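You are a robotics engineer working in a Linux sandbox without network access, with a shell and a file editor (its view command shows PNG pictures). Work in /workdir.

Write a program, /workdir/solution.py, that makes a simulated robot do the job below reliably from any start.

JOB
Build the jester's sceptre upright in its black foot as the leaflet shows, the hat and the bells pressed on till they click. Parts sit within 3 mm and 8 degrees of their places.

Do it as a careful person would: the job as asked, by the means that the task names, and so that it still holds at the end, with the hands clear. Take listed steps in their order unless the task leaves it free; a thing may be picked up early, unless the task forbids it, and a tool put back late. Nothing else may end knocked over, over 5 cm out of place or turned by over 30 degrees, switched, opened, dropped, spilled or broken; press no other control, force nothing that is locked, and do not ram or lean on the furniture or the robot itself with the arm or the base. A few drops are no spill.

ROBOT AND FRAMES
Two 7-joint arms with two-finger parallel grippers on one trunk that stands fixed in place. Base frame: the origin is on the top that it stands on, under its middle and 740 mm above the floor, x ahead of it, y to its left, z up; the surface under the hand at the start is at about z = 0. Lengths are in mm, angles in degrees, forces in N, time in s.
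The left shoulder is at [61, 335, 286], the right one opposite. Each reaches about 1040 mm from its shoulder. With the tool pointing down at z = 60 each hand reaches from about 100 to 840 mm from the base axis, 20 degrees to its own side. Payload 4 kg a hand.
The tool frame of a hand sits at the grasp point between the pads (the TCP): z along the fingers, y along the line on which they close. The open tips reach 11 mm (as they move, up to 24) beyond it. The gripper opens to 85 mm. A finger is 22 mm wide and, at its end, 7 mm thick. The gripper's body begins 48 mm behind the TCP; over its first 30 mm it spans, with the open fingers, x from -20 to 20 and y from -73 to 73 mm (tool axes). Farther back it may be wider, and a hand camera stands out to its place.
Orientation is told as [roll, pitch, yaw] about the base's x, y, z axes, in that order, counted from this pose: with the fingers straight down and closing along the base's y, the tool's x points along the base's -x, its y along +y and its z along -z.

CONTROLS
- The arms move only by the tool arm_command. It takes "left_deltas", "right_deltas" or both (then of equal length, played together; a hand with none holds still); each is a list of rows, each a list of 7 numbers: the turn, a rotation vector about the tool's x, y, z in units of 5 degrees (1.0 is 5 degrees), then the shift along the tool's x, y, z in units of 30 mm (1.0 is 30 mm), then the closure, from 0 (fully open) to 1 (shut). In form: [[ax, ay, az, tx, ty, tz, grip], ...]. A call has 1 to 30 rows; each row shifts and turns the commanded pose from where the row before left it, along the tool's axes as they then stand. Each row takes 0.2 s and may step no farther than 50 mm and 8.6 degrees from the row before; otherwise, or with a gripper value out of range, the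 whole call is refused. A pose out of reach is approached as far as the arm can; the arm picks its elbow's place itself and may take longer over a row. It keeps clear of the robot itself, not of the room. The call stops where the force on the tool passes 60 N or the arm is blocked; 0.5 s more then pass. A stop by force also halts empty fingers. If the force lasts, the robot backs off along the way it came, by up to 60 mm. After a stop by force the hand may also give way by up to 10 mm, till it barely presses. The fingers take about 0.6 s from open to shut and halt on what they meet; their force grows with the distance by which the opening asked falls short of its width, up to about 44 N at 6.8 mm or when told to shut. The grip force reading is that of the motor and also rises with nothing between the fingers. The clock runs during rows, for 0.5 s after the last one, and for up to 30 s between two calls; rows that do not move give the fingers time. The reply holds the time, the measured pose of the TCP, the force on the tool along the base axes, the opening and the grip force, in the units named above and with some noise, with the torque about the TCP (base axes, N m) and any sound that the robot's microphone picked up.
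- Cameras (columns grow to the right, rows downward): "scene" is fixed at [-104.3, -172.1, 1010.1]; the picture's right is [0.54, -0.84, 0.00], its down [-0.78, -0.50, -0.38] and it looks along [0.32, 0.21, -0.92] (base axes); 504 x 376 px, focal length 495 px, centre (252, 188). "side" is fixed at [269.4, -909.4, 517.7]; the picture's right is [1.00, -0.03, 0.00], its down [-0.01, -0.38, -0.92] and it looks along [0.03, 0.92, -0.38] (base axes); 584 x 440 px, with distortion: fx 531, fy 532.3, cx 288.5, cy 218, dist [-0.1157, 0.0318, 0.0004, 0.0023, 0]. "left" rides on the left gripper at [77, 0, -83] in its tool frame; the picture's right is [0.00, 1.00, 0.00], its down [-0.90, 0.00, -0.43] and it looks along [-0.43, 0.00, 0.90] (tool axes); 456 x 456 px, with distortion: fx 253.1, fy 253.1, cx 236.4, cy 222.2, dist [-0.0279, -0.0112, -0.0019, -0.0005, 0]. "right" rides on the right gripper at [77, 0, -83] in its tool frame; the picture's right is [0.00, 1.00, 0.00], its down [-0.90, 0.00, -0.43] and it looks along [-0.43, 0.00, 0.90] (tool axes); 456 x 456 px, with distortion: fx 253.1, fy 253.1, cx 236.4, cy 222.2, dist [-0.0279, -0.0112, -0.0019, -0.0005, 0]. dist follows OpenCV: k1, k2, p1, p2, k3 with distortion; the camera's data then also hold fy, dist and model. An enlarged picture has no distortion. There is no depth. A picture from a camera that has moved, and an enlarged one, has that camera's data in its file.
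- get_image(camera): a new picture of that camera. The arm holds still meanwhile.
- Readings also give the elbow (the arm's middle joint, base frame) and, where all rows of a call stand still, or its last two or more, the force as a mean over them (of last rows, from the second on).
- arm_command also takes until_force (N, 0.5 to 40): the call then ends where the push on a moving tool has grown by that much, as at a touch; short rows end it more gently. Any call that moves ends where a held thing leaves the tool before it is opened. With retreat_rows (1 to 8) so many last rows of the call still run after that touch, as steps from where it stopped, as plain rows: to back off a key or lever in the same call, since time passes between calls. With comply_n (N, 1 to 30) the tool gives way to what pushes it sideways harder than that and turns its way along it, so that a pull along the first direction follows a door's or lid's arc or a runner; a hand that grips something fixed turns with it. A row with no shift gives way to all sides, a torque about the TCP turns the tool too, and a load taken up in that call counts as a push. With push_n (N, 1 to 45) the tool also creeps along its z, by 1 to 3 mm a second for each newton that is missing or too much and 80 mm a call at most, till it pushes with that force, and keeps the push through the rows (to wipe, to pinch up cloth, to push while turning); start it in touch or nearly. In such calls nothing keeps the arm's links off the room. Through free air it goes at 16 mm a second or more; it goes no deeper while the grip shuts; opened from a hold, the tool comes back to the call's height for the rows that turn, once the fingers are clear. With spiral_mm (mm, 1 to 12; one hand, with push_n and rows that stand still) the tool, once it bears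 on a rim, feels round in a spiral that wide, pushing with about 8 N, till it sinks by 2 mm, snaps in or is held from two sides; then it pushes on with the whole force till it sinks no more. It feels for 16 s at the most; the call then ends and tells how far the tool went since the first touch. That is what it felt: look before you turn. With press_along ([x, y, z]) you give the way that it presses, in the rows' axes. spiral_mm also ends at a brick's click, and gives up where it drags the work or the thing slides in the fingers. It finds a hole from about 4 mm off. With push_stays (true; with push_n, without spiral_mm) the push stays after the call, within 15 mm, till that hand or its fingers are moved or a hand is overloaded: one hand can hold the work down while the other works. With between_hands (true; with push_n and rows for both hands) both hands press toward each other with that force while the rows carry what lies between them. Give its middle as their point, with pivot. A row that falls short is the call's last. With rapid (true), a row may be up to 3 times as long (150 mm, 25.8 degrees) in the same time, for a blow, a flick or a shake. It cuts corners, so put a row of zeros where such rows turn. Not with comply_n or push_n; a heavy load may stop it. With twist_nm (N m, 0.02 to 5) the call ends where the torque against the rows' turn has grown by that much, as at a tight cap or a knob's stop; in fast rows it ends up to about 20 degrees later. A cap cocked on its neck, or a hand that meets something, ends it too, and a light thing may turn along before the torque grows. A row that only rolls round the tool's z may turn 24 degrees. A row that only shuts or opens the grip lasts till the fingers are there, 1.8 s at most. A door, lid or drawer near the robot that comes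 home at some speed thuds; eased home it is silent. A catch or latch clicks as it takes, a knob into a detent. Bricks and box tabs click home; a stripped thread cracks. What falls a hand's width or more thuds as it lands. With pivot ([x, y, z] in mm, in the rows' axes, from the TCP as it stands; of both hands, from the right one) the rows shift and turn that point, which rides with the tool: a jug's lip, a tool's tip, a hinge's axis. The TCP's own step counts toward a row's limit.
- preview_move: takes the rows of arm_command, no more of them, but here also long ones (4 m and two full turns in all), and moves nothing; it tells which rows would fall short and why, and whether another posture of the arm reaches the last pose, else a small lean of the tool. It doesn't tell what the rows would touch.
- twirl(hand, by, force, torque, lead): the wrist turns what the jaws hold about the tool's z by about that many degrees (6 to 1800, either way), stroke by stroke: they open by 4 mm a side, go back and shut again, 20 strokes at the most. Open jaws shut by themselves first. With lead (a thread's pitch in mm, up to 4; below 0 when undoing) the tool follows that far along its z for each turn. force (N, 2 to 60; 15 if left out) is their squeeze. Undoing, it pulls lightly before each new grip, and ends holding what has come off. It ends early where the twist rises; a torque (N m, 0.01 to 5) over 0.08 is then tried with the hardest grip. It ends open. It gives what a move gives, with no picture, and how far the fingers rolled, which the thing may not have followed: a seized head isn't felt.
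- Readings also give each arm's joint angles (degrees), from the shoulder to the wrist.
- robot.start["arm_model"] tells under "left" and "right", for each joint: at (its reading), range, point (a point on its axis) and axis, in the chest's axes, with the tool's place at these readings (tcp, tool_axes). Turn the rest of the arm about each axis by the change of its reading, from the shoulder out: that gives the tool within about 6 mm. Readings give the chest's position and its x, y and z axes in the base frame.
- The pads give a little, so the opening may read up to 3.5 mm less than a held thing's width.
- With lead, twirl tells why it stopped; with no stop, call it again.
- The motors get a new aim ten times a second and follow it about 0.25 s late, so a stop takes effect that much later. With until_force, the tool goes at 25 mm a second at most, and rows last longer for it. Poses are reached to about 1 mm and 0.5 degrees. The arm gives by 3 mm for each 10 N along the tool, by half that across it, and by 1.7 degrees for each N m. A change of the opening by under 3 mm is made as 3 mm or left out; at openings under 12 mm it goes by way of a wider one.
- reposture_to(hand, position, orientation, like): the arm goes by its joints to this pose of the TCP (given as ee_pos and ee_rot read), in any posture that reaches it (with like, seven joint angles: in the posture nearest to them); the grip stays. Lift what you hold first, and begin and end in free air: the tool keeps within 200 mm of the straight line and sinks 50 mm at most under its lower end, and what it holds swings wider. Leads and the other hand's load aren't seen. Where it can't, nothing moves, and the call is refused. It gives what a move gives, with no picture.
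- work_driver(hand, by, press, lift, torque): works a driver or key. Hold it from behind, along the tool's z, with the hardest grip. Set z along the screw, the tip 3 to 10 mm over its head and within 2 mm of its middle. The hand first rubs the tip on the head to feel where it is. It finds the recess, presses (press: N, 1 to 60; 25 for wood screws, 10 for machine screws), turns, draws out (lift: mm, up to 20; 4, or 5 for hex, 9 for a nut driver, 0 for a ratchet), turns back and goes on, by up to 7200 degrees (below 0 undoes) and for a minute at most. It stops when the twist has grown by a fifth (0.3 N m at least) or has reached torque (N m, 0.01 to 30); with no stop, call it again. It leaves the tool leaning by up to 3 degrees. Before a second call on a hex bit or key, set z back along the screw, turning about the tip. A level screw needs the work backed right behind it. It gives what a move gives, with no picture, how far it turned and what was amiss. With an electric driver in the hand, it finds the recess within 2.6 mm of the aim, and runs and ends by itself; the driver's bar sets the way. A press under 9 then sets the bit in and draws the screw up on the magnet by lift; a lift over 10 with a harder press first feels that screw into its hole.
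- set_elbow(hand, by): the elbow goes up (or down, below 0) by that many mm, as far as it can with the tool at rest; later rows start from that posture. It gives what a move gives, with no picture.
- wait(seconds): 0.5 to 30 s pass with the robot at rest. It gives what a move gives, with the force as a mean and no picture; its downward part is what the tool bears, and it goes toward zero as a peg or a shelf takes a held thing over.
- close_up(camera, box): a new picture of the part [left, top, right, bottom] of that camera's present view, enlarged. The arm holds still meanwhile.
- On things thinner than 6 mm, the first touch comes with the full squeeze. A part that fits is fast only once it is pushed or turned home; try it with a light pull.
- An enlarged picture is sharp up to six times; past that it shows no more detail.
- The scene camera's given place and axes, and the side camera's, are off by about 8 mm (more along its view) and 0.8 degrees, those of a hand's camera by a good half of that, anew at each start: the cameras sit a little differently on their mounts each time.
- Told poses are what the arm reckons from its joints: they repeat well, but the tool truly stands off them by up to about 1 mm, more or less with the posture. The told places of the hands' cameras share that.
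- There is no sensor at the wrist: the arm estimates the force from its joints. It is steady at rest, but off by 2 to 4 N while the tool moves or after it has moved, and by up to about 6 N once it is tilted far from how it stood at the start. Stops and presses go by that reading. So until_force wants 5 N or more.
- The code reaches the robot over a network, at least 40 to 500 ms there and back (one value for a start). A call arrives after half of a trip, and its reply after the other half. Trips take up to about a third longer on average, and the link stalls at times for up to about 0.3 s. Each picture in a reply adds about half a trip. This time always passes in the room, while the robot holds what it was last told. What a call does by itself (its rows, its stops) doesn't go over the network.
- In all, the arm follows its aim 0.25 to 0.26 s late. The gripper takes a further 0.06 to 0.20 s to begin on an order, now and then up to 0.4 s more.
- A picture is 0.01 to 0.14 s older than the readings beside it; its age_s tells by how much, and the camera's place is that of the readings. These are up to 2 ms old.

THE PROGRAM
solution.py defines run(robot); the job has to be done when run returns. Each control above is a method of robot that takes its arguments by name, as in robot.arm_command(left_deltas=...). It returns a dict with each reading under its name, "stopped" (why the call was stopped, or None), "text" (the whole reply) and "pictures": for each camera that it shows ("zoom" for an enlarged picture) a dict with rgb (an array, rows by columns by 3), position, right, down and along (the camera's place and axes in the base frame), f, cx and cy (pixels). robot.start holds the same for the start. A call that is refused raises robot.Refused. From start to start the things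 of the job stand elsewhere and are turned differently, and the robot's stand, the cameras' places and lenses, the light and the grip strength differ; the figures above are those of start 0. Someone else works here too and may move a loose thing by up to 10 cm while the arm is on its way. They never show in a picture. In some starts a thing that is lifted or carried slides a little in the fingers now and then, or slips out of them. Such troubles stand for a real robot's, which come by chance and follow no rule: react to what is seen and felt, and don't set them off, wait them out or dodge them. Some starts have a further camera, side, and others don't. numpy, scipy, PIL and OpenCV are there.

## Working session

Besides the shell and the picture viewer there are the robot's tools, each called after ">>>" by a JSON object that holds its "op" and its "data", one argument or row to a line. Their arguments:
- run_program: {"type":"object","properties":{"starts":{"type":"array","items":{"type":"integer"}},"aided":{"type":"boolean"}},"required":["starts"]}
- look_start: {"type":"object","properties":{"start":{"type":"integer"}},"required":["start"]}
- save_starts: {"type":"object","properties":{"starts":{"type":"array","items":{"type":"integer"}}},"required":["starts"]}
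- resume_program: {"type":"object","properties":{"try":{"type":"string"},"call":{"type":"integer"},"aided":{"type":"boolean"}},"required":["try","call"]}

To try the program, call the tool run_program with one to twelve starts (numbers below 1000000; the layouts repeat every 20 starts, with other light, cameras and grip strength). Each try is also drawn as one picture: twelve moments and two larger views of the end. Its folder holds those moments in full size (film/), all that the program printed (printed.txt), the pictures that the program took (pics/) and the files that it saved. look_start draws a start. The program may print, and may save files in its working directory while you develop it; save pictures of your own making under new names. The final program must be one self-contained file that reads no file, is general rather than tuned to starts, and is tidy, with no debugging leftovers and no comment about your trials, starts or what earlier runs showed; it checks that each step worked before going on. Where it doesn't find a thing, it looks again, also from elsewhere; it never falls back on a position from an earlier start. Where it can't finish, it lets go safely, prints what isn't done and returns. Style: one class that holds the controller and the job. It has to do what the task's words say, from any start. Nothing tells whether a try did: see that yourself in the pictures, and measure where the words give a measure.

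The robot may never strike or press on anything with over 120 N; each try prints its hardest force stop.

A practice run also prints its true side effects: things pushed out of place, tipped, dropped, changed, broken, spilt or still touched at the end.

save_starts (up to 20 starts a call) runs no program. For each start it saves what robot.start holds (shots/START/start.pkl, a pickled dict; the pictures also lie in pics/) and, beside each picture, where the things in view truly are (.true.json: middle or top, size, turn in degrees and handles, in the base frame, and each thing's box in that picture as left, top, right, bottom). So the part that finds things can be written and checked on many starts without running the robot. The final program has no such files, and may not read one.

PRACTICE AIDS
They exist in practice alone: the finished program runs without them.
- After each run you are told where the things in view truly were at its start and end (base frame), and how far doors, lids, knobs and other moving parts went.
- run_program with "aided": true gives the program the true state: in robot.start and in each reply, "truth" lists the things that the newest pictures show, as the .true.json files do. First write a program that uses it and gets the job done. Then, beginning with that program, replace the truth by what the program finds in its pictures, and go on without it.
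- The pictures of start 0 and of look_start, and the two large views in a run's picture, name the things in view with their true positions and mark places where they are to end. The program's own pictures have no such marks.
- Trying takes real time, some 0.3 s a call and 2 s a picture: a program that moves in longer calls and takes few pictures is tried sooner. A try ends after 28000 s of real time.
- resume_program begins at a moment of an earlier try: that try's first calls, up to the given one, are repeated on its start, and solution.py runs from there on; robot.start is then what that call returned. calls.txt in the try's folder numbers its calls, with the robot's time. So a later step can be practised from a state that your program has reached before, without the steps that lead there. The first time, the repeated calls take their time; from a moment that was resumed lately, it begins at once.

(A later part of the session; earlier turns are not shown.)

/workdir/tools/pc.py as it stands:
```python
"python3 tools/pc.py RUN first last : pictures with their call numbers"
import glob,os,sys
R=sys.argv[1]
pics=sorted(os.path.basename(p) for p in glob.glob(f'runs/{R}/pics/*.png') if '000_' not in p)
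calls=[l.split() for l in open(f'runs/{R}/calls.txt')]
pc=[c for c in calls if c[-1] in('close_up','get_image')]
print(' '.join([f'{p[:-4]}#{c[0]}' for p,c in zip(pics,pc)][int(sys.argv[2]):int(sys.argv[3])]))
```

>>> {"op": "run_program", "data": {
  "starts": [148,149,150,151,152,153,154,155,156,157,158,159]
}}

```text
start 148: the program ran to its end; ended at 702 s after 526 calls; force stops 0; side effects: none; picture: runs/036_start148/film.png
truly, at the start (base frame, mm): striped stick middle [368.0, -185.0, 117.0], turned -90.0 degrees; green bead middle [223.0, 156.0, 19.0], turned 31.0 degrees; yellow bead middle [302.0, 109.0, 19.0], turned 79.0 degrees; red bead middle [291.0, 167.0, 19.0], turned -90.0 degrees; large lilac ruff middle [358.0, 140.0, 23.0], turned -90.0 degrees; small pink ruff middle [348.0, 230.0, 23.0], turned -90.0 degrees; jester head middle [358.0, 30.0, 30.0], turned -90.0 degrees; jester hat middle [338.0, -85.0, 36.0], turned -90.0 degrees; gold bell middle [296.0, -138.0, 19.0], turned -21.0 degrees; gold bell middle [280.0, -177.0, 19.0], turned -9.0 degrees; gold bell middle [208.0, -126.0, 19.0], turned -178.0 degrees; sceptre leaflet middle [559.0, 61.0, 133.0], turned -94.0 degrees; sceptre work board middle [293.0, 30.0, 18.0], turned -90.0 degrees; iron foot middle [248.0, 30.0, 26.0], turned -90.0 degrees; teal painting t-shirt middle [520.0, -464.0, 36.0], its own corners (two of the hem, then the upper outer ends) [[599.0, -460.0, 5.0], [527.0, -468.0, 5.0], [471.0, -366.0, 5.0], [575.0, -541.0, 5.0]], the middle of its top edge [436.0, -441.0, 9.0], 20% lying open; shirt basket middle [523.0, -455.0, 45.0], turned 90.0 degrees
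truly, at the end (base frame, mm): striped stick middle [248.0, 30.0, 123.0], turned -90.0 degrees; green bead middle [248.0, 30.0, 119.0], turned 29.0 degrees; yellow bead middle [248.0, 31.0, 134.0], turned 82.0 degrees; red bead middle [248.0, 31.0, 150.0], turned -86.0 degrees; large lilac ruff middle [247.0, 31.0, 162.0], turned -91.0 degrees; small pink ruff middle [247.0, 30.0, 169.0], turned -90.0 degrees; jester head middle [248.0, 31.0, 191.0], turned -90.0 degrees; jester hat middle [248.0, 30.0, 236.0], turned -90.0 degrees; gold bell middle [248.0, -10.0, 258.0], turned -21.0 degrees; gold bell middle [248.0, 30.0, 263.0], turned -9.0 degrees; gold bell middle [248.0, 70.0, 258.0], turned -132.0 degrees; folded teal t-shirt middle [263.0, -505.0, 31.0], turned -89.0 degrees; red tape gun middle [137.0, -736.0, 29.0], turned 10.0 degrees; folded teal t-shirt middle [273.0, -501.0, 10.0], turned -91.0 degrees; teal painting t-shirt middle [520.0, -464.0, 36.0], its own corners (two of the hem, then the upper outer ends) [[599.0, -460.0, 5.0], [527.0, -468.0, 5.0], [471.0, -366.0, 5.0], [575.0, -541.0, 5.0]], the middle of its top edge [436.0, -441.0, 9.0], 20% lying open; brown carton left top flap middle [228.0, -910.0, 8.0], turned to 0.0 degrees (shut 90.0, open 0.0)
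truly, parts that move: brown carton left top flap turns from 90 (shut) to 0 (open) degrees: 0 at the start, 0 to 0 on the way, 0 at the end
The sceptre is built.

start 149: the program ran to its end; ended at 806 s after 553 calls; force stops 0; side effects: none; picture: runs/036_start149/film.png
truly, at the start (base frame, mm): striped stick middle [418.0, -285.0, 117.0], turned -90.0 degrees; green bead middle [351.0, 12.0, 19.0], turned 173.0 degrees; yellow bead middle [294.0, -172.0, 19.0], turned -177.0 degrees; red bead middle [271.0, -234.0, 19.0], turned -155.0 degrees; large lilac ruff middle [408.0, 40.0, 23.0], turned -90.0 degrees; small pink ruff middle [398.0, 130.0, 23.0], turned -90.0 degrees; jester head middle [394.0, -45.0, 30.0], turned -166.0 degrees; jester hat middle [415.0, -220.0, 23.0], turned -16.0 degrees; gold bell middle [365.0, -144.0, 19.0], turned -9.0 degrees; gold bell middle [337.0, -218.0, 19.0], turned -18.0 degrees; gold bell middle [298.0, -275.0, 19.0], turned -90.0 degrees; folded teal t-shirt middle [313.0, -605.0, 31.0], turned -89.0 degrees; teal painting t-shirt middle [570.0, -564.0, 36.0], its own corners (two of the hem, then the upper outer ends) [[649.0, -559.0, 5.0], [577.0, -568.0, 5.0], [521.0, -466.0, 5.0], [625.0, -641.0, 5.0]], the middle of its top edge [486.0, -541.0, 9.0], 20% lying open; shirt basket middle [573.0, -555.0, 45.0], turned 90.0 degrees; folded teal t-shirt middle [323.0, -601.0, 10.0], turned -91.0 degrees; sceptre leaflet middle [621.0, -63.0, 133.0], turned -86.0 degrees
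truly, at the end (base frame, mm): striped stick middle [298.0, -70.0, 123.0], turned -90.0 degrees; green bead middle [298.0, -69.0, 119.0], turned -178.0 degrees; yellow bead middle [298.0, -70.0, 134.0], turned -179.0 degrees; red bead middle [298.0, -70.0, 150.0], turned -158.0 degrees; large lilac ruff middle [298.0, -70.0, 162.0], turned -89.0 degrees; small pink ruff middle [298.0, -69.0, 169.0], turned -89.0 degrees; jester head middle [298.0, -70.0, 191.0], turned -89.0 degrees; jester hat middle [298.0, -70.0, 236.0], turned -89.0 degrees; gold bell middle [299.0, -110.0, 258.0], turned -24.0 degrees; gold bell middle [298.0, -30.0, 258.0], turned -16.0 degrees; gold bell middle [298.0, -70.0, 263.0], turned -89.0 degrees; folded teal t-shirt middle [313.0, -605.0, 31.0], turned -89.0 degrees; folded teal t-shirt middle [323.0, -601.0, 10.0], turned -91.0 degrees; red tape gun middle [187.0, -836.0, 29.0], turned 10.0 degrees; teal painting t-shirt middle [570.0, -564.0, 36.0], its own corners (two of the hem, then the upper outer ends) [[649.0, -559.0, 5.0], [577.0, -568.0, 5.0], [521.0, -466.0, 5.0], [625.0, -641.0, 5.0]], the middle of its top edge [486.0, -541.0, 9.0], 20% lying open
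The sceptre is built.

start 150: the program ran to its end; ended at 1090 s after 735 calls; force stops 0; side effects: none; picture: runs/036_start150/film.png
truly, at the start (base frame, mm): striped stick middle [318.0, -335.0, 117.0], turned -90.0 degrees; green bead middle [188.0, -15.0, 19.0], turned -90.0 degrees; yellow bead middle [210.0, 47.0, 19.0], turned -90.0 degrees; red bead middle [303.0, -69.0, 19.0], turned 3.0 degrees; large lilac ruff middle [308.0, -10.0, 23.0], turned -90.0 degrees; small pink ruff middle [298.0, 80.0, 23.0], turned -90.0 degrees; jester head middle [174.0, -231.0, 30.0], turned 39.0 degrees; jester hat middle [324.0, -227.0, 23.0], turned -121.0 degrees; gold bell middle [227.0, -44.0, 19.0], turned -56.0 degrees; gold bell middle [247.0, -318.0, 19.0], turned 70.0 degrees; gold bell middle [198.0, -325.0, 19.0], turned -90.0 degrees; teal painting t-shirt middle [470.0, -614.0, 36.0], its own corners (two of the hem, then the upper outer ends) [[549.0, -610.0, 5.0], [477.0, -618.0, 5.0], [421.0, -516.0, 5.0], [525.0, -691.0, 5.0]], the middle of its top edge [386.0, -591.0, 9.0], 20% lying open; shirt basket middle [473.0, -605.0, 45.0], turned 90.0 degrees; sceptre leaflet middle [522.0, -192.0, 133.0], turned -87.0 degrees; folded teal t-shirt middle [213.0, -655.0, 31.0], turned -89.0 degrees; folded teal t-shirt middle [223.0, -651.0, 10.0], turned -91.0 degrees
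truly, at the end (base frame, mm): striped stick middle [198.0, -120.0, 123.0], turned -90.0 degrees; green bead middle [198.0, -120.0, 119.0], turned -43.0 degrees; yellow bead middle [198.0, -120.0, 134.0], turned -82.0 degrees; red bead middle [198.0, -120.0, 150.0], turned -4.0 degrees; large lilac ruff middle [198.0, -120.0, 162.0], turned -89.0 degrees; small pink ruff middle [198.0, -120.0, 169.0], turned -91.0 degrees; jester head middle [198.0, -120.0, 191.0], turned -90.0 degrees; jester hat middle [198.0, -120.0, 236.0], turned -90.0 degrees; gold bell middle [198.0, -160.0, 258.0], turned 137.0 degrees; gold bell middle [198.0, -80.0, 258.0], turned 54.0 degrees; gold bell middle [198.0, -120.0, 263.0], turned -88.0 degrees; folded teal t-shirt middle [213.0, -655.0, 31.0], turned -89.0 degrees; folded teal t-shirt middle [223.0, -651.0, 10.0], turned -91.0 degrees; teal painting t-shirt middle [470.0, -614.0, 36.0], its own corners (two of the hem, then the upper outer ends) [[549.0, -610.0, 5.0], [477.0, -618.0, 5.0], [421.0, -516.0, 5.0], [525.0, -691.0, 5.0]], the middle of its top edge [386.0, -591.0, 9.0], 20% lying open; shirt basket middle [473.0, -605.0, 45.0], turned 90.0 degrees; red tape gun middle [87.0, -886.0, 29.0], turned 10.0 degrees
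Trouble: the green bead slipped out of the fingers
Trouble: the left hand finds no clear way
Trouble: the fingers missed the bell 1
Trouble: the bell 3 slipped out of the fingers
The sceptre is built.

start 151: the program ran to its end; ended at 780 s after 550 calls; force stops 0; side effects: none; picture: runs/036_start151/film.png
truly, at the start (base frame, mm): striped stick middle [368.0, -285.0, 117.0], turned -90.0 degrees; green bead middle [259.0, 117.0, 19.0], turned 14.0 degrees; yellow bead middle [210.0, 83.0, 19.0], turned -88.0 degrees; red bead middle [291.0, 67.0, 19.0], turned -90.0 degrees; large lilac ruff middle [358.0, 40.0, 23.0], turned -90.0 degrees; small pink ruff middle [348.0, 130.0, 23.0], turned -90.0 degrees; jester head middle [359.0, -38.0, 30.0], turned 52.0 degrees; jester hat middle [338.0, -185.0, 36.0], turned -90.0 degrees; gold bell middle [281.0, -215.0, 19.0], turned -118.0 degrees; gold bell middle [221.0, -210.0, 19.0], turned -59.0 degrees; gold bell middle [262.0, -149.0, 19.0], turned -28.0 degrees; sceptre leaflet middle [566.0, -158.0, 133.0], turned -87.0 degrees; teal painting t-shirt middle [520.0, -564.0, 36.0], its own corners (two of the hem, then the upper outer ends) [[599.0, -560.0, 5.0], [527.0, -568.0, 5.0], [471.0, -466.0, 5.0], [575.0, -641.0, 5.0]], the middle of its top edge [436.0, -541.0, 9.0], 20% lying open; shirt basket middle [523.0, -555.0, 45.0], turned 90.0 degrees; sceptre work board middle [293.0, -70.0, 18.0], turned -90.0 degrees; iron foot middle [248.0, -70.0, 26.0], turned -90.0 degrees
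truly, at the end (base frame, mm): striped stick middle [248.0, -70.0, 123.0], turned -90.0 degrees; green bead middle [248.0, -70.0, 119.0], turned 19.0 degrees; yellow bead middle [248.0, -69.0, 134.0], turned -81.0 degrees; red bead middle [248.0, -69.0, 150.0], turned -90.0 degrees; large lilac ruff middle [248.0, -69.0, 162.0], turned -90.0 degrees; small pink ruff middle [248.0, -69.0, 169.0], turned -90.0 degrees; jester head middle [248.0, -69.0, 191.0], turned -91.0 degrees; jester hat middle [248.0, -70.0, 236.0], turned -90.0 degrees; gold bell middle [248.0, -70.0, 263.0], turned -118.0 degrees; gold bell middle [248.0, -30.0, 258.0], turned -58.0 degrees; gold bell middle [248.0, -110.0, 258.0], turned 123.0 degrees; folded teal t-shirt middle [263.0, -605.0, 31.0], turned -89.0 degrees; folded teal t-shirt middle [273.0, -601.0, 10.0], turned -91.0 degrees; red tape gun middle [137.0, -836.0, 29.0], turned 10.0 degrees; teal painting t-shirt middle [520.0, -564.0, 36.0], its own corners (two of the hem, then the upper outer ends) [[599.0, -560.0, 5.0], [527.0, -568.0, 5.0], [471.0, -466.0, 5.0], [575.0, -641.0, 5.0]], the middle of its top edge [436.0, -541.0, 9.0], 20% lying open; shirt basket middle [523.0, -555.0, 45.0], turned 90.0 degrees
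The sceptre is built.

start 152: the program ran to its end; ended at 795 s after 539 calls; force stops 0; side effects: none; picture: runs/036_start152/film.png
truly, at the start (base frame, mm): striped stick middle [318.0, -235.0, 117.0], turned -90.0 degrees; green bead middle [154.0, 88.0, 19.0], turned -117.0 degrees; yellow bead middle [224.0, 68.0, 19.0], turned 154.0 degrees; red bead middle [176.0, 170.0, 19.0], turned 54.0 degrees; large lilac ruff middle [308.0, 90.0, 23.0], turned -90.0 degrees; small pink ruff middle [298.0, 180.0, 23.0], turned -90.0 degrees; jester head middle [308.0, -20.0, 30.0], turned -90.0 degrees; jester hat middle [276.0, -203.0, 23.0], turned 81.0 degrees; gold bell middle [163.0, -132.0, 19.0], turned -76.0 degrees; gold bell middle [198.0, -106.0, 19.0], turned 114.0 degrees; gold bell middle [155.0, -200.0, 19.0], turned 47.0 degrees; sceptre leaflet middle [519.0, 12.0, 133.0], turned -94.0 degrees; teal painting t-shirt middle [470.0, -514.0, 36.0], its own corners (two of the hem, then the upper outer ends) [[549.0, -510.0, 5.0], [477.0, -518.0, 5.0], [421.0, -416.0, 5.0], [525.0, -591.0, 5.0]], the middle of its top edge [386.0, -491.0, 9.0], 20% lying open; shirt basket middle [473.0, -505.0, 45.0], turned 90.0 degrees; folded teal t-shirt middle [213.0, -555.0, 31.0], turned -89.0 degrees; sceptre work board middle [243.0, -20.0, 18.0], turned -90.0 degrees
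truly, at the end (base frame, mm): striped stick middle [198.0, -20.0, 123.0], turned -90.0 degrees; green bead middle [199.0, -20.0, 119.0], turned -121.0 degrees; yellow bead middle [199.0, -19.0, 134.0], turned 152.0 degrees; red bead middle [198.0, -19.0, 150.0], turned 55.0 degrees; large lilac ruff middle [198.0, -19.0, 162.0], turned -90.0 degrees; small pink ruff middle [199.0, -19.0, 169.0], turned -90.0 degrees; jester head middle [198.0, -20.0, 191.0], turned -91.0 degrees; jester hat middle [198.0, -20.0, 236.0], turned -89.0 degrees; gold bell middle [198.0, 20.0, 258.0], turned -106.0 degrees; gold bell middle [198.0, -20.0, 263.0], turned 115.0 degrees; gold bell middle [199.0, -60.0, 258.0], turned 108.0 degrees; folded teal t-shirt middle [213.0, -555.0, 31.0], turned -89.0 degrees; folded teal t-shirt middle [223.0, -551.0, 10.0], turned -91.0 degrees; red tape gun middle [87.0, -786.0, 29.0], turned 10.0 degrees; teal painting t-shirt middle [470.0, -514.0, 36.0], its own corners (two of the hem, then the upper outer ends) [[549.0, -510.0, 5.0], [477.0, -518.0, 5.0], [421.0, -416.0, 5.0], [525.0, -591.0, 5.0]], the middle of its top edge [386.0, -491.0, 9.0], 20% lying open; shirt basket middle [473.0, -505.0, 45.0], turned 90.0 degrees
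The sceptre is built.

start 153: the program ran to its end; ended at 774 s after 521 calls; force stops 0; side effects: none; picture: runs/036_start153/film.png
truly, at the start (base frame, mm): striped stick middle [418.0, -285.0, 117.0], turned -90.0 degrees; green bead middle [281.0, 54.0, 19.0], turned -126.0 degrees; yellow bead middle [321.0, 111.0, 19.0], turned 155.0 degrees; red bead middle [341.0, 67.0, 19.0], turned -90.0 degrees; large lilac ruff middle [408.0, 40.0, 23.0], turned -90.0 degrees; small pink ruff middle [398.0, 130.0, 23.0], turned -90.0 degrees; jester head middle [432.0, -40.0, 30.0], turned 101.0 degrees; jester hat middle [350.0, -187.0, 23.0], turned -108.0 degrees; gold bell middle [330.0, -276.0, 19.0], turned 89.0 degrees; gold bell middle [279.0, -171.0, 19.0], turned -61.0 degrees; gold bell middle [273.0, -278.0, 19.0], turned 57.0 degrees; sceptre leaflet middle [606.0, -17.0, 133.0], turned -95.0 degrees; teal painting t-shirt middle [570.0, -564.0, 36.0], its own corners (two of the hem, then the upper outer ends) [[649.0, -560.0, 5.0], [577.0, -568.0, 5.0], [521.0, -466.0, 5.0], [625.0, -641.0, 5.0]], the middle of its top edge [486.0, -541.0, 9.0], 20% lying open; shirt basket middle [573.0, -555.0, 45.0], turned 90.0 degrees; sceptre work board middle [343.0, -70.0, 18.0], turned -90.0 degrees; iron foot middle [298.0, -70.0, 26.0], turned -90.0 degrees
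truly, at the end (base frame, mm): striped stick middle [298.0, -70.0, 123.0], turned -90.0 degrees; green bead middle [298.0, -69.0, 119.0], turned -126.0 degrees; yellow bead middle [298.0, -69.0, 134.0], turned 152.0 degrees; red bead middle [298.0, -70.0, 150.0], turned -95.0 degrees; large lilac ruff middle [298.0, -69.0, 162.0], turned -90.0 degrees; small pink ruff middle [298.0, -69.0, 169.0], turned -90.0 degrees; jester head middle [298.0, -69.0, 191.0], turned -89.0 degrees; jester hat middle [298.0, -70.0, 236.0], turned -90.0 degrees; gold bell middle [298.0, -30.0, 258.0], turned 88.0 degrees; gold bell middle [298.0, -110.0, 258.0], turned -61.0 degrees; gold bell middle [298.0, -70.0, 263.0], turned 57.0 degrees; folded teal t-shirt middle [313.0, -605.0, 31.0], turned -89.0 degrees; folded teal t-shirt middle [323.0, -601.0, 10.0], turned -91.0 degrees; red tape gun middle [187.0, -836.0, 29.0], turned 10.0 degrees; teal painting t-shirt middle [570.0, -564.0, 36.0], its own corners (two of the hem, then the upper outer ends) [[649.0, -560.0, 5.0], [577.0, -568.0, 5.0], [521.0, -466.0, 5.0], [625.0, -641.0, 5.0]], the middle of its top edge [486.0, -541.0, 9.0], 20% lying open
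The sceptre is built.

start 154: the program ran to its end; ended at 991 s after 565 calls; force stops 0; side effects: none; picture: runs/036_start154/film.png
truly, at the start (base frame, mm): striped stick middle [318.0, -335.0, 117.0], turned -90.0 degrees; green bead middle [169.0, -11.0, 19.0], turned 28.0 degrees; yellow bead middle [207.0, 72.0, 19.0], turned 60.0 degrees; red bead middle [241.0, 17.0, 19.0], turned -90.0 degrees; large lilac ruff middle [308.0, -10.0, 23.0], turned -90.0 degrees; small pink ruff middle [298.0, 80.0, 23.0], turned -90.0 degrees; jester head middle [323.0, -115.0, 30.0], turned 30.0 degrees; jester hat middle [310.0, -239.0, 23.0], turned -63.0 degrees; gold bell middle [239.0, -43.0, 19.0], turned -126.0 degrees; gold bell middle [247.0, -233.0, 19.0], turned 172.0 degrees; gold bell middle [188.0, -252.0, 19.0], turned -32.0 degrees; sceptre leaflet middle [514.0, -97.0, 133.0], turned -91.0 degrees; teal painting t-shirt middle [470.0, -614.0, 36.0], its own corners (two of the hem, then the upper outer ends) [[549.0, -610.0, 5.0], [477.0, -618.0, 5.0], [421.0, -516.0, 5.0], [525.0, -691.0, 5.0]], the middle of its top edge [386.0, -591.0, 9.0], 20% lying open; sceptre work board middle [243.0, -120.0, 18.0], turned -90.0 degrees; shirt basket middle [473.0, -605.0, 45.0], turned 90.0 degrees; iron foot middle [198.0, -120.0, 26.0], turned -90.0 degrees
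truly, at the end (base frame, mm): striped stick middle [198.0, -120.0, 123.0], turned -90.0 degrees; green bead middle [198.0, -120.0, 119.0], turned 26.0 degrees; yellow bead middle [198.0, -120.0, 134.0], turned 61.0 degrees; red bead middle [198.0, -120.0, 150.0], turned -90.0 degrees; large lilac ruff middle [198.0, -120.0, 162.0], turned -90.0 degrees; small pink ruff middle [198.0, -120.0, 169.0], turned -91.0 degrees; jester head middle [199.0, -120.0, 191.0], turned -89.0 degrees; jester hat middle [198.0, -120.0, 236.0], turned -90.0 degrees; gold bell middle [198.0, -160.0, 258.0], turned 114.0 degrees; gold bell middle [198.0, -80.0, 258.0], turned 172.0 degrees; gold bell middle [198.0, -120.0, 263.0], turned -32.0 degrees; folded teal t-shirt middle [213.0, -655.0, 31.0], turned -89.0 degrees; folded teal t-shirt middle [223.0, -651.0, 10.0], turned -91.0 degrees; teal painting t-shirt middle [470.0, -614.0, 36.0], its own corners (two of the hem, then the upper outer ends) [[549.0, -610.0, 5.0], [477.0, -618.0, 5.0], [421.0, -516.0, 5.0], [525.0, -691.0, 5.0]], the middle of its top edge [386.0, -591.0, 9.0], 20% lying open; shirt basket middle [473.0, -605.0, 45.0], turned 90.0 degrees; red tape gun middle [87.0, -886.0, 29.0], turned 10.0 degrees
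Trouble: the fingers missed the bell 2
The sceptre is built.

start 155: the program ran to its end; ended at 769 s after 511 calls; force stops 0; side effects: none; picture: runs/036_start155/film.png
truly, at the start (base frame, mm): striped stick middle [418.0, -335.0, 117.0], turned -90.0 degrees; green bead middle [381.0, -71.0, 19.0], turned -8.0 degrees; yellow bead middle [315.0, 71.0, 19.0], turned -36.0 degrees; red bead middle [341.0, 17.0, 19.0], turned -90.0 degrees; large lilac ruff middle [408.0, -10.0, 23.0], turned -90.0 degrees; small pink ruff middle [398.0, 80.0, 23.0], turned -90.0 degrees; jester head middle [408.0, -120.0, 30.0], turned -90.0 degrees; jester hat middle [427.0, -213.0, 23.0], turned 34.0 degrees; gold bell middle [255.0, -299.0, 19.0], turned 57.0 degrees; gold bell middle [340.0, -264.0, 19.0], turned -77.0 degrees; gold bell middle [305.0, -303.0, 19.0], turned 26.0 degrees; teal painting t-shirt middle [570.0, -614.0, 36.0], its own corners (two of the hem, then the upper outer ends) [[649.0, -610.0, 5.0], [577.0, -618.0, 5.0], [521.0, -516.0, 5.0], [625.0, -691.0, 5.0]], the middle of its top edge [486.0, -591.0, 9.0], 20% lying open; shirt basket middle [573.0, -605.0, 45.0], turned 90.0 degrees; folded teal t-shirt middle [313.0, -655.0, 31.0], turned -89.0 degrees; folded teal t-shirt middle [323.0, -651.0, 10.0], turned -91.0 degrees; sceptre leaflet middle [617.0, -122.0, 133.0], turned -86.0 degrees
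truly, at the end (base frame, mm): striped stick middle [298.0, -120.0, 123.0], turned -90.0 degrees; green bead middle [298.0, -119.0, 119.0], turned -14.0 degrees; yellow bead middle [298.0, -119.0, 134.0], turned -32.0 degrees; red bead middle [298.0, -120.0, 150.0], turned -90.0 degrees; large lilac ruff middle [298.0, -119.0, 162.0], turned -89.0 degrees; small pink ruff middle [298.0, -119.0, 169.0], turned -89.0 degrees; jester head middle [298.0, -119.0, 191.0], turned -89.0 degrees; jester hat middle [298.0, -120.0, 236.0], turned -90.0 degrees; gold bell middle [298.0, -80.0, 258.0], turned 11.0 degrees; gold bell middle [298.0, -160.0, 258.0], turned -79.0 degrees; gold bell middle [298.0, -120.0, 263.0], turned 26.0 degrees; folded teal t-shirt middle [313.0, -655.0, 31.0], turned -89.0 degrees; folded teal t-shirt middle [323.0, -651.0, 10.0], turned -91.0 degrees; red tape gun middle [187.0, -886.0, 29.0], turned 10.0 degrees; teal painting t-shirt middle [570.0, -614.0, 36.0], its own corners (two of the hem, then the upper outer ends) [[649.0, -610.0, 5.0], [577.0, -618.0, 5.0], [521.0, -516.0, 5.0], [625.0, -691.0, 5.0]], the middle of its top edge [486.0, -591.0, 9.0], 20% lying open; shirt basket middle [573.0, -605.0, 45.0], turned 90.0 degrees
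The sceptre is built.

start 156: the program ran to its end; ended at 466 s after 352 calls; force stops 0; side effects: none; picture: runs/036_start156/film.png
truly, at the start (base frame, mm): striped stick middle [418.0, -285.0, 117.0], turned -90.0 degrees; green bead middle [263.0, 37.0, 19.0], turned -55.0 degrees; yellow bead middle [275.0, 127.0, 19.0], turned 14.0 degrees; red bead middle [344.0, 39.0, 19.0], turned -55.0 degrees; large lilac ruff middle [408.0, 40.0, 23.0], turned -90.0 degrees; small pink ruff middle [398.0, 130.0, 23.0], turned -90.0 degrees; jester head middle [408.0, -70.0, 30.0], turned -90.0 degrees; jester hat middle [381.0, -157.0, 23.0], turned -86.0 degrees; gold bell middle [286.0, -218.0, 19.0], turned 25.0 degrees; gold bell middle [344.0, -205.0, 19.0], turned -115.0 degrees; gold bell middle [253.0, -277.0, 19.0], turned 17.0 degrees; teal painting t-shirt middle [570.0, -564.0, 36.0], its own corners (two of the hem, then the upper outer ends) [[649.0, -559.0, 5.0], [577.0, -568.0, 5.0], [521.0, -466.0, 5.0], [625.0, -641.0, 5.0]], the middle of its top edge [486.0, -541.0, 9.0], 20% lying open; shirt basket middle [573.0, -555.0, 45.0], turned 90.0 degrees; sceptre leaflet middle [632.0, -109.0, 133.0], turned -90.0 degrees; folded teal t-shirt middle [313.0, -605.0, 31.0], turned -89.0 degrees; folded teal t-shirt middle [323.0, -601.0, 10.0], turned -91.0 degrees
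truly, at the end (base frame, mm): striped stick middle [335.0, -115.0, 23.0], turned -40.0 degrees; green bead middle [263.0, 37.0, 19.0], turned -55.0 degrees; yellow bead middle [275.0, 127.0, 19.0], turned 14.0 degrees; red bead middle [344.0, 39.0, 19.0], turned -55.0 degrees; large lilac ruff middle [408.0, 40.0, 23.0], turned -90.0 degrees; small pink ruff middle [398.0, 130.0, 23.0], turned -90.0 degrees; jester head middle [409.0, -71.0, 30.0], turned -91.0 degrees; jester hat middle [380.0, -156.0, 23.0], turned -85.0 degrees; gold bell middle [286.0, -218.0, 19.0], turned 25.0 degrees; gold bell middle [344.0, -205.0, 19.0], turned -115.0 degrees; gold bell middle [253.0, -277.0, 19.0], turned 17.0 degrees; folded teal t-shirt middle [313.0, -605.0, 31.0], turned -89.0 degrees; folded teal t-shirt middle [323.0, -601.0, 10.0], turned -91.0 degrees; red tape gun middle [187.0, -836.0, 29.0], turned 10.0 degrees; teal painting t-shirt middle [570.0, -564.0, 36.0], its own corners (two of the hem, then the upper outer ends) [[649.0, -559.0, 5.0], [577.0, -568.0, 5.0], [521.0, -466.0, 5.0], [625.0, -641.0, 5.0]], the middle of its top edge [486.0, -541.0, 9.0], 20% lying open
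Trouble: the right hand was stopped (stopped in row 6 (right hand): the held thing left the tool; the commanded pose is now the measured one)
Trouble: not found: stick
Trouble: not found: stick
Trouble: not found: stick
Trouble: not found: stick
Trouble: not found: stick
Not done: stick, green bead, yellow bead, red bead, lilac ruff, pink ruff, head, hat, bell 1, bell 2, bell 3

start 157: the program ran to its end; ended at 738 s after 532 calls; force stops 0; side effects: none; picture: runs/036_start157/film.png
truly, at the start (base frame, mm): striped stick middle [418.0, -235.0, 117.0], turned -90.0 degrees; green bead middle [391.0, 10.0, 19.0], turned 85.0 degrees; yellow bead middle [288.0, 150.0, 19.0], turned -90.0 degrees; red bead middle [341.0, 117.0, 19.0], turned -90.0 degrees; large lilac ruff middle [408.0, 90.0, 23.0], turned -90.0 degrees; small pink ruff middle [398.0, 180.0, 23.0], turned -90.0 degrees; jester head middle [421.0, -54.0, 30.0], turned 31.0 degrees; jester hat middle [419.0, -142.0, 23.0], turned -7.0 degrees; gold bell middle [279.0, 189.0, 19.0], turned 127.0 degrees; gold bell middle [378.0, -220.0, 19.0], turned 103.0 degrees; gold bell middle [341.0, -104.0, 19.0], turned 62.0 degrees; sceptre leaflet middle [606.0, -69.0, 133.0], turned -93.0 degrees; sceptre work board middle [343.0, -20.0, 18.0], turned -90.0 degrees; iron foot middle [298.0, -20.0, 26.0], turned -90.0 degrees; shirt basket middle [573.0, -505.0, 45.0], turned 90.0 degrees; teal painting t-shirt middle [570.0, -514.0, 36.0], its own corners (two of the hem, then the upper outer ends) [[649.0, -509.0, 5.0], [577.0, -518.0, 5.0], [521.0, -416.0, 5.0], [625.0, -591.0, 5.0]], the middle of its top edge [486.0, -491.0, 9.0], 20% lying open
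truly, at the end (base frame, mm): striped stick middle [298.0, -20.0, 123.0], turned -90.0 degrees; green bead middle [299.0, -20.0, 119.0], turned 83.0 degrees; yellow bead middle [298.0, -20.0, 134.0], turned -88.0 degrees; red bead middle [298.0, -20.0, 150.0], turned -84.0 degrees; large lilac ruff middle [298.0, -20.0, 162.0], turned -89.0 degrees; small pink ruff middle [298.0, -20.0, 169.0], turned -90.0 degrees; jester head middle [298.0, -20.0, 191.0], turned -89.0 degrees; jester hat middle [298.0, -20.0, 237.0], turned -90.0 degrees; gold bell middle [298.0, -60.0, 259.0], turned 127.0 degrees; gold bell middle [298.0, -20.0, 264.0], turned 104.0 degrees; gold bell middle [298.0, 20.0, 259.0], turned 32.0 degrees; folded teal t-shirt middle [313.0, -555.0, 31.0], turned -89.0 degrees; folded teal t-shirt middle [323.0, -551.0, 10.0], turned -91.0 degrees; red tape gun middle [187.0, -786.0, 29.0], turned 10.0 degrees
The sceptre is built.

start 158: the program ran to its end; ended at 916 s after 569 calls; force stops 0; side effects: none; picture: runs/036_start158/film.png
truly, at the start (base frame, mm): striped stick middle [418.0, -385.0, 117.0], turned -90.0 degrees; green bead middle [338.0, -292.0, 19.0], turned -66.0 degrees; yellow bead middle [312.0, 19.0, 19.0], turned 125.0 degrees; red bead middle [263.0, 5.0, 19.0], turned 24.0 degrees; large lilac ruff middle [408.0, -60.0, 23.0], turned -90.0 degrees; small pink ruff middle [398.0, 30.0, 23.0], turned -90.0 degrees; jester head middle [272.0, -270.0, 30.0], turned -81.0 degrees; jester hat middle [334.0, -378.0, 23.0], turned 112.0 degrees; gold bell middle [433.0, -283.0, 19.0], turned 74.0 degrees; gold bell middle [377.0, -115.0, 19.0], turned -41.0 degrees; gold bell middle [259.0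, -371.0, 19.0], turned -171.0 degrees; sceptre leaflet middle [621.0, -233.0, 133.0], turned -89.0 degrees; sceptre work board middle [343.0, -170.0, 18.0], turned -90.0 degrees; iron foot middle [298.0, -170.0, 26.0], turned -90.0 degrees; folded teal t-shirt middle [313.0, -705.0, 31.0], turned -89.0 degrees; folded teal t-shirt middle [323.0, -701.0, 10.0], turned -91.0 degrees
truly, at the end (base frame, mm): striped stick middle [298.0, -170.0, 123.0], turned -90.0 degrees; green bead middle [298.0, -169.0, 119.0], turned -75.0 degrees; yellow bead middle [298.0, -169.0, 134.0], turned 124.0 degrees; red bead middle [298.0, -169.0, 150.0], turned 21.0 degrees; large lilac ruff middle [298.0, -169.0, 162.0], turned -90.0 degrees; small pink ruff middle [298.0, -169.0, 169.0], turned -90.0 degrees; jester head middle [298.0, -170.0, 191.0], turned -88.0 degrees; jester hat middle [298.0, -169.0, 237.0], turned -90.0 degrees; gold bell middle [298.0, -129.0, 259.0], turned 59.0 degrees; gold bell middle [299.0, -209.0, 259.0], turned -41.0 degrees; gold bell middle [298.0, -169.0, 264.0], turned -170.0 degrees; folded teal t-shirt middle [313.0, -705.0, 31.0], turned -89.0 degrees; folded teal t-shirt middle [323.0, -701.0, 10.0], turned -91.0 degrees; teal painting t-shirt middle [570.0, -664.0, 36.0], its own corners (two of the hem, then the upper outer ends) [[649.0, -659.0, 5.0], [577.0, -668.0, 5.0], [521.0, -566.0, 5.0], [625.0, -741.0, 5.0]], the middle of its top edge [486.0, -641.0, 9.0], 20% lying open; red tape gun middle [187.0, -936.0, 29.0], turned 10.0 degrees; shirt basket middle [573.0, -655.0, 45.0], turned 90.0 degrees
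The sceptre is built.

start 159: the program ran to its end; ended at 960 s after 577 calls; force stops 0; side effects: none; picture: runs/036_start159/film.png
truly, at the start (base frame, mm): striped stick middle [418.0, -335.0, 117.0], turned -90.0 degrees; green bead middle [268.0, 66.0, 19.0], turned -162.0 degrees; yellow bead middle [403.0, -193.0, 19.0], turned -112.0 degrees; red bead middle [341.0, 17.0, 19.0], turned -90.0 degrees; large lilac ruff middle [408.0, -10.0, 23.0], turned -90.0 degrees; small pink ruff middle [398.0, 80.0, 23.0], turned -90.0 degrees; jester head middle [396.0, -131.0, 30.0], turned -2.0 degrees; jester hat middle [409.0, -261.0, 23.0], turned -10.0 degrees; gold bell middle [353.0, -40.0, 19.0], turned 143.0 degrees; gold bell middle [253.0, -197.0, 19.0], turned -142.0 degrees; gold bell middle [352.0, -330.0, 19.0], turned 117.0 degrees; teal painting t-shirt middle [570.0, -614.0, 36.0], its own corners (two of the hem, then the upper outer ends) [[649.0, -610.0, 5.0], [577.0, -618.0, 5.0], [521.0, -516.0, 5.0], [625.0, -691.0, 5.0]], the middle of its top edge [486.0, -591.0, 9.0], 20% lying open; shirt basket middle [573.0, -605.0, 45.0], turned 90.0 degrees; folded teal t-shirt middle [313.0, -655.0, 31.0], turned -89.0 degrees; folded teal t-shirt middle [323.0, -651.0, 10.0], turned -91.0 degrees; sceptre leaflet middle [629.0, -101.0, 133.0], turned -90.0 degrees
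truly, at the end (base frame, mm): striped stick middle [298.0, -120.0, 123.0], turned -90.0 degrees; green bead middle [298.0, -120.0, 119.0], turned -153.0 degrees; yellow bead middle [298.0, -120.0, 134.0], turned -117.0 degrees; red bead middle [298.0, -120.0, 150.0], turned -94.0 degrees; large lilac ruff middle [298.0, -120.0, 162.0], turned -90.0 degrees; small pink ruff middle [298.0, -120.0, 169.0], turned -90.0 degrees; jester head middle [298.0, -120.0, 191.0], turned -89.0 degrees; jester hat middle [298.0, -120.0, 236.0], turned -90.0 degrees; gold bell middle [298.0, -160.0, 258.0], turned -173.0 degrees; gold bell middle [298.0, -80.0, 258.0], turned -126.0 degrees; gold bell middle [298.0, -120.0, 263.0], turned 117.0 degrees; folded teal t-shirt middle [313.0, -655.0, 31.0], turned -89.0 degrees; folded teal t-shirt middle [323.0, -651.0, 10.0], turned -91.0 degrees; red tape gun middle [187.0, -886.0, 29.0], turned 10.0 degrees; teal painting t-shirt middle [570.0, -614.0, 36.0], its own corners (two of the hem, then the upper outer ends) [[649.0, -610.0, 5.0], [577.0, -618.0, 5.0], [521.0, -516.0, 5.0], [625.0, -691.0, 5.0]], the middle of its top edge [486.0, -591.0, 9.0], 20% lying open; shirt basket middle [573.0, -605.0, 45.0], turned 90.0 degrees
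Trouble: the fingers missed the green bead
The sceptre is built.
```

```bash
cd /workdir; python3 tools/pc.py 036_start156 60 110; ls runs/036_start156/pics | head -60 | tr '\n' ' '
```

```text
262_zoom#228 265_zoom#231 270_zoom#235 275_zoom#240 278_zoom#243 282_zoom#247 287_zoom#251 290_zoom#254 293_zoom#257 296_zoom#260 299_zoom#263 303_zoom#266 306_zoom#269 309_zoom#272 312_zoom#275 315_zoom#278 319_zoom#282 328_zoom#290 332_zoom#294 336_zoom#298 340_zoom#302 344_zoom#305 347_zoom#308 350_zoom#311 353_zoom#314 356_zoom#317 359_zoom#320 363_zoom#323 366_zoom#326 369_zoom#329 373_zoom#333 379_zoom#339 382_zoom#342 387_zoom#346 391_zoom#350
000_left.json 000_left.png 000_right.json 000_right.png 000_scene.json 000_scene.png 000_side.json 000_side.png 014_right.json 014_right.png 017_zoom.json 017_zoom.png 025_zoom.json 025_zoom.png 028_zoom.json 028_zoom.png 032_zoom.json 032_zoom.png 037_zoom.json 037_zoom.png 040_zoom.json 040_zoom.png 049_zoom.json 049_zoom.png 052_zoom.json 052_zoom.png 056_zoom.json 056_zoom.png 061_zoom.json 061_zoom.png 064_zoom.json 064_zoom.png 068_zoom.json 068_zoom.png 072_zoom.json 072_zoom.png 077_right.json 077_right.png 078_zoom.json 078_zoom.png 082_zoom.json 082_zoom.png 094_zoom.json 094_zoom.png 102_zoom.json 102_zoom.png 105_zoom.json 105_zoom.png 109_zoom.json 109_zoom.png 112_zoom.json 112_zoom.png 116_zoom.json 116_zoom.png 119_zoom.json 119_zoom.png 129_left.json 129_left.png 132_zoom.json 132_zoom.png 
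```

View /workdir/runs/036_start156/film.png

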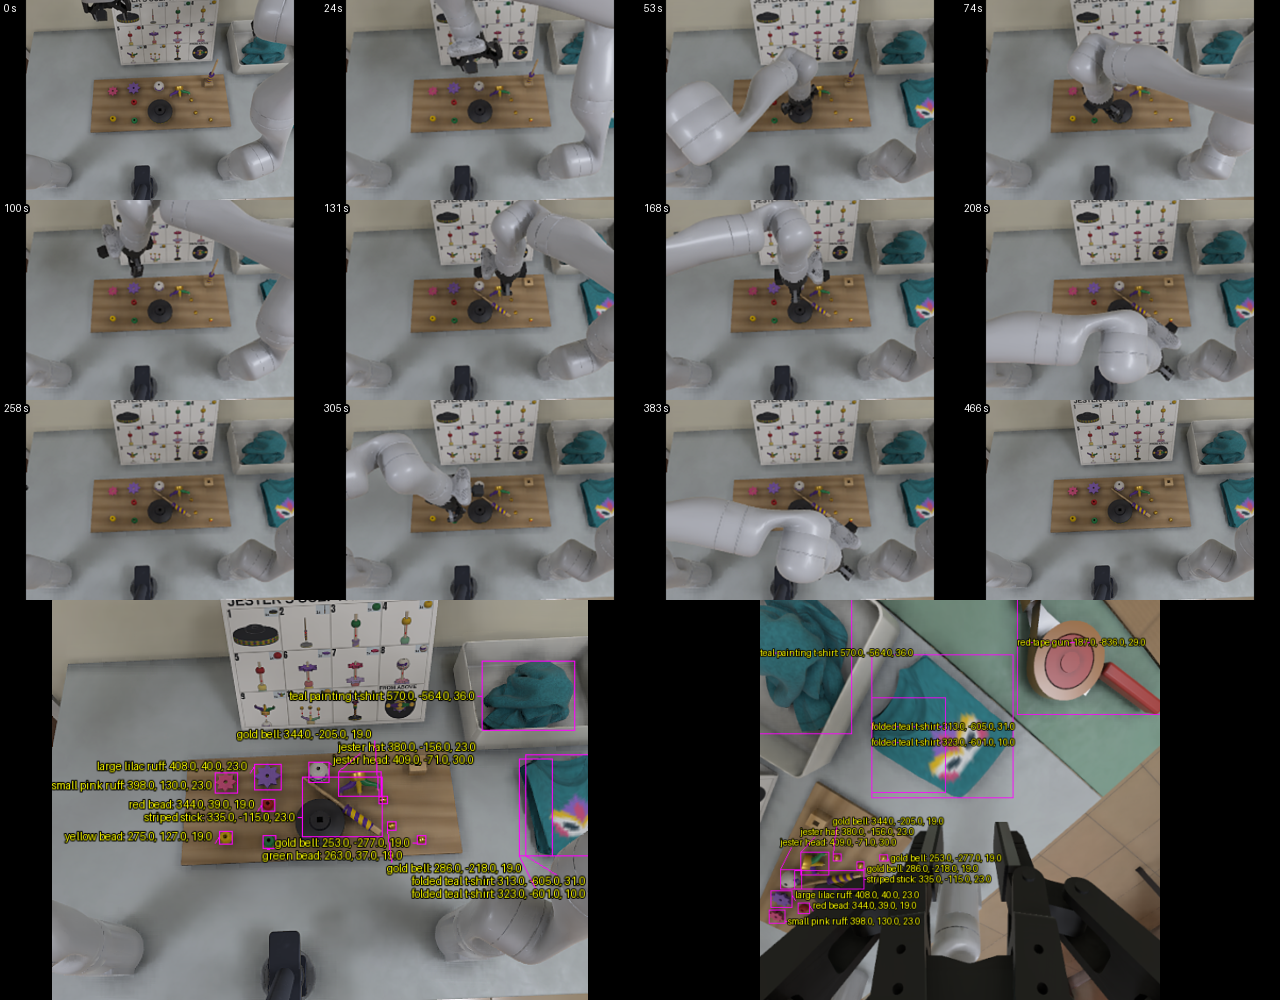

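```bash
cd /workdir && export OMP_NUM_THREADS=1 OPENBLAS_NUM_THREADS=1 && cat tmp/mk128.py; cat tools/fake.py | head -30; grep -n "MARKS" src/*.py; sed -n 70,82p runs/036_start156/calls.txt; python3 tools/pc.py 036_start156 0 30
```

```text
exec(open('/workdir/tools/off.py').read())
f,s=setup(8)
def pic(n,cam):
    j=json.load(open(f'runs/027_start128/pics/{n}_zoom.json'));j['rgb']=cv2.imread(f'runs/027_start128/pics/{n}_zoom.png')[...,::-1].copy()
    return s.view(cam,j)
it=iter('021 024 028 033 037 046 050 056 061 065 534'.split())
s.look_at=lambda *a,**k:None;s.picture_of=lambda h,*a:pic(next(it),h)
for h in HANDS: s.calibrate(h);print(s.correction[h][:3,3],brief(s.places['foot']))
for n in ORDER:
    if n=='bell 1': s.measure_sceptre('left',n,None);print(brief(s.places['hat']))
    s.places[n]=s.seat(n);s.built.append(n)
pickle.dump(([('',None,SimpleNamespace(camera='left'),{},s.places,s.correction,None)],None,s.cameras),open('runs/027_start128/data.pkl','wb'))
"""kinematic stand-in; exec after the solution source"""
import pickle,json,glob
class Fake:
    class Refused(Exception):pass
    def __init__(s,start):
        s.start=pickle.load(open(f'/workdir/shots/{start}/start.pkl','rb'))
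        s.k=SceptreBuilder(s);s.q={h:s.k.joints(h) for h in HANDS};s.T={h:s.k.kinematics(h,s.q[h][None])[0][0] for h in HANDS};s.g={h:85. for h in HANDS};s.width=0;s.rows=0
        s.start.update(s.rep())
        for h in HANDS: s.start['pictures'][h].update(s.cam(h))
        s.truth=[]
        for f in glob.glob(f'/workdir/shots/{start}/pics/*.true.json'):
            for t in json.load(open(f))['things']:
                if not any(t['name']==u['name'] and t.get('centre')==u.get('centre') for u in s.truth): s.truth.append(t)
    def cam(s,h):
        C=s.T[h]@MOUNT;return dict(position=C[:3,3],right=C[:3,0],down=C[:3,1],along=C[:3,2])
    def rep(s,text=''):
        r={'stopped':None,'text':text,'chest position':s.start['chest position'],'time_s':s.rows*.2}
        for h in HANDS:
            r.update({h+'_ee_pos':list(s.T[h][:3,3]),h+'_ee_rot':list(Rotation.from_matrix((s.T[h]@DOWN)[:3,:3]).as_euler('xyz',degrees=True)),h+'_finger_gap':s.g[h],h+'_wrist_force':[0,0,0],h+'_joint angles':list(s.q[h]),h+'_gripper_force':0})
        return r
    def ik(s,h,q,T):
        lo,hi=np.transpose(s.k.arms[h]['range'])
        for _ in range(12):
            P,pl,ax=[x[0] for x in s.k.kinematics(h,q[None])]
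            e=np.r_[(T-P)[:3,3]/300,np.radians(turn_of(T@inverse(P)))]
            if length(e)<1e-4:break
            J=np.c_[np.cross(ax,P[:3,3]-pl)/300,ax]
            q=np.clip(q+np.clip(np.degrees(J@np.linalg.solve(J.T@J+1e-4*np.eye(6),e)),-20,20),lo,hi)
        return q,length(e)<.01
    def follow(s,h,rows):
src/b_shapes.py:115:MARKS = {
src/e_find.py:68:        best, highest, marks, masks = None, 0.95, MARKS[name], self.unclaimed(view, name)
src/e_find.py:87:    def take_stock(self, view, names=MARKS):
src/e_find.py:92:                                and self.likeness(view, self.unclaimed(view, name), MARKS[name], pose) < 0.6):
src/e_find.py:123:            self.take_stock(self.close_up(hand, point, 200), MARKS if self.calibrated else wanted)
src/f_job.py:264:        keyed, marks = name in ("head", "hat", *RUFFS), [mark for mark in MARKS[name] if mark[1] > 0]
70 119.1 s arm_command
71 120.1 s arm_command
72 121.1 s arm_command
73 122.1 s arm_command
74 123.5 s arm_command
75 126.1 s arm_command
76 126.2 s close_up
77 126.8 s preview_move
78 128.4 s arm_command
79 130.0 s wait
80 131.4 s arm_command
81 131.7 s preview_move
82 133.5 s arm_command
014_right#10 017_zoom#13 025_zoom#19 028_zoom#22 032_zoom#25 037_zoom#29 040_zoom#32 049_zoom#38 052_zoom#41 056_zoom#44 061_zoom#48 064_zoom#51 068_zoom#54 072_zoom#57 077_right#61 078_zoom#62 082_zoom#66 094_zoom#76 102_zoom#83 105_zoom#86 109_zoom#89 112_zoom#92 116_zoom#95 119_zoom#98 129_left#106 132_zoom#109 135_zoom#112 138_zoom#115 142_zoom#118 145_zoom#121
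```

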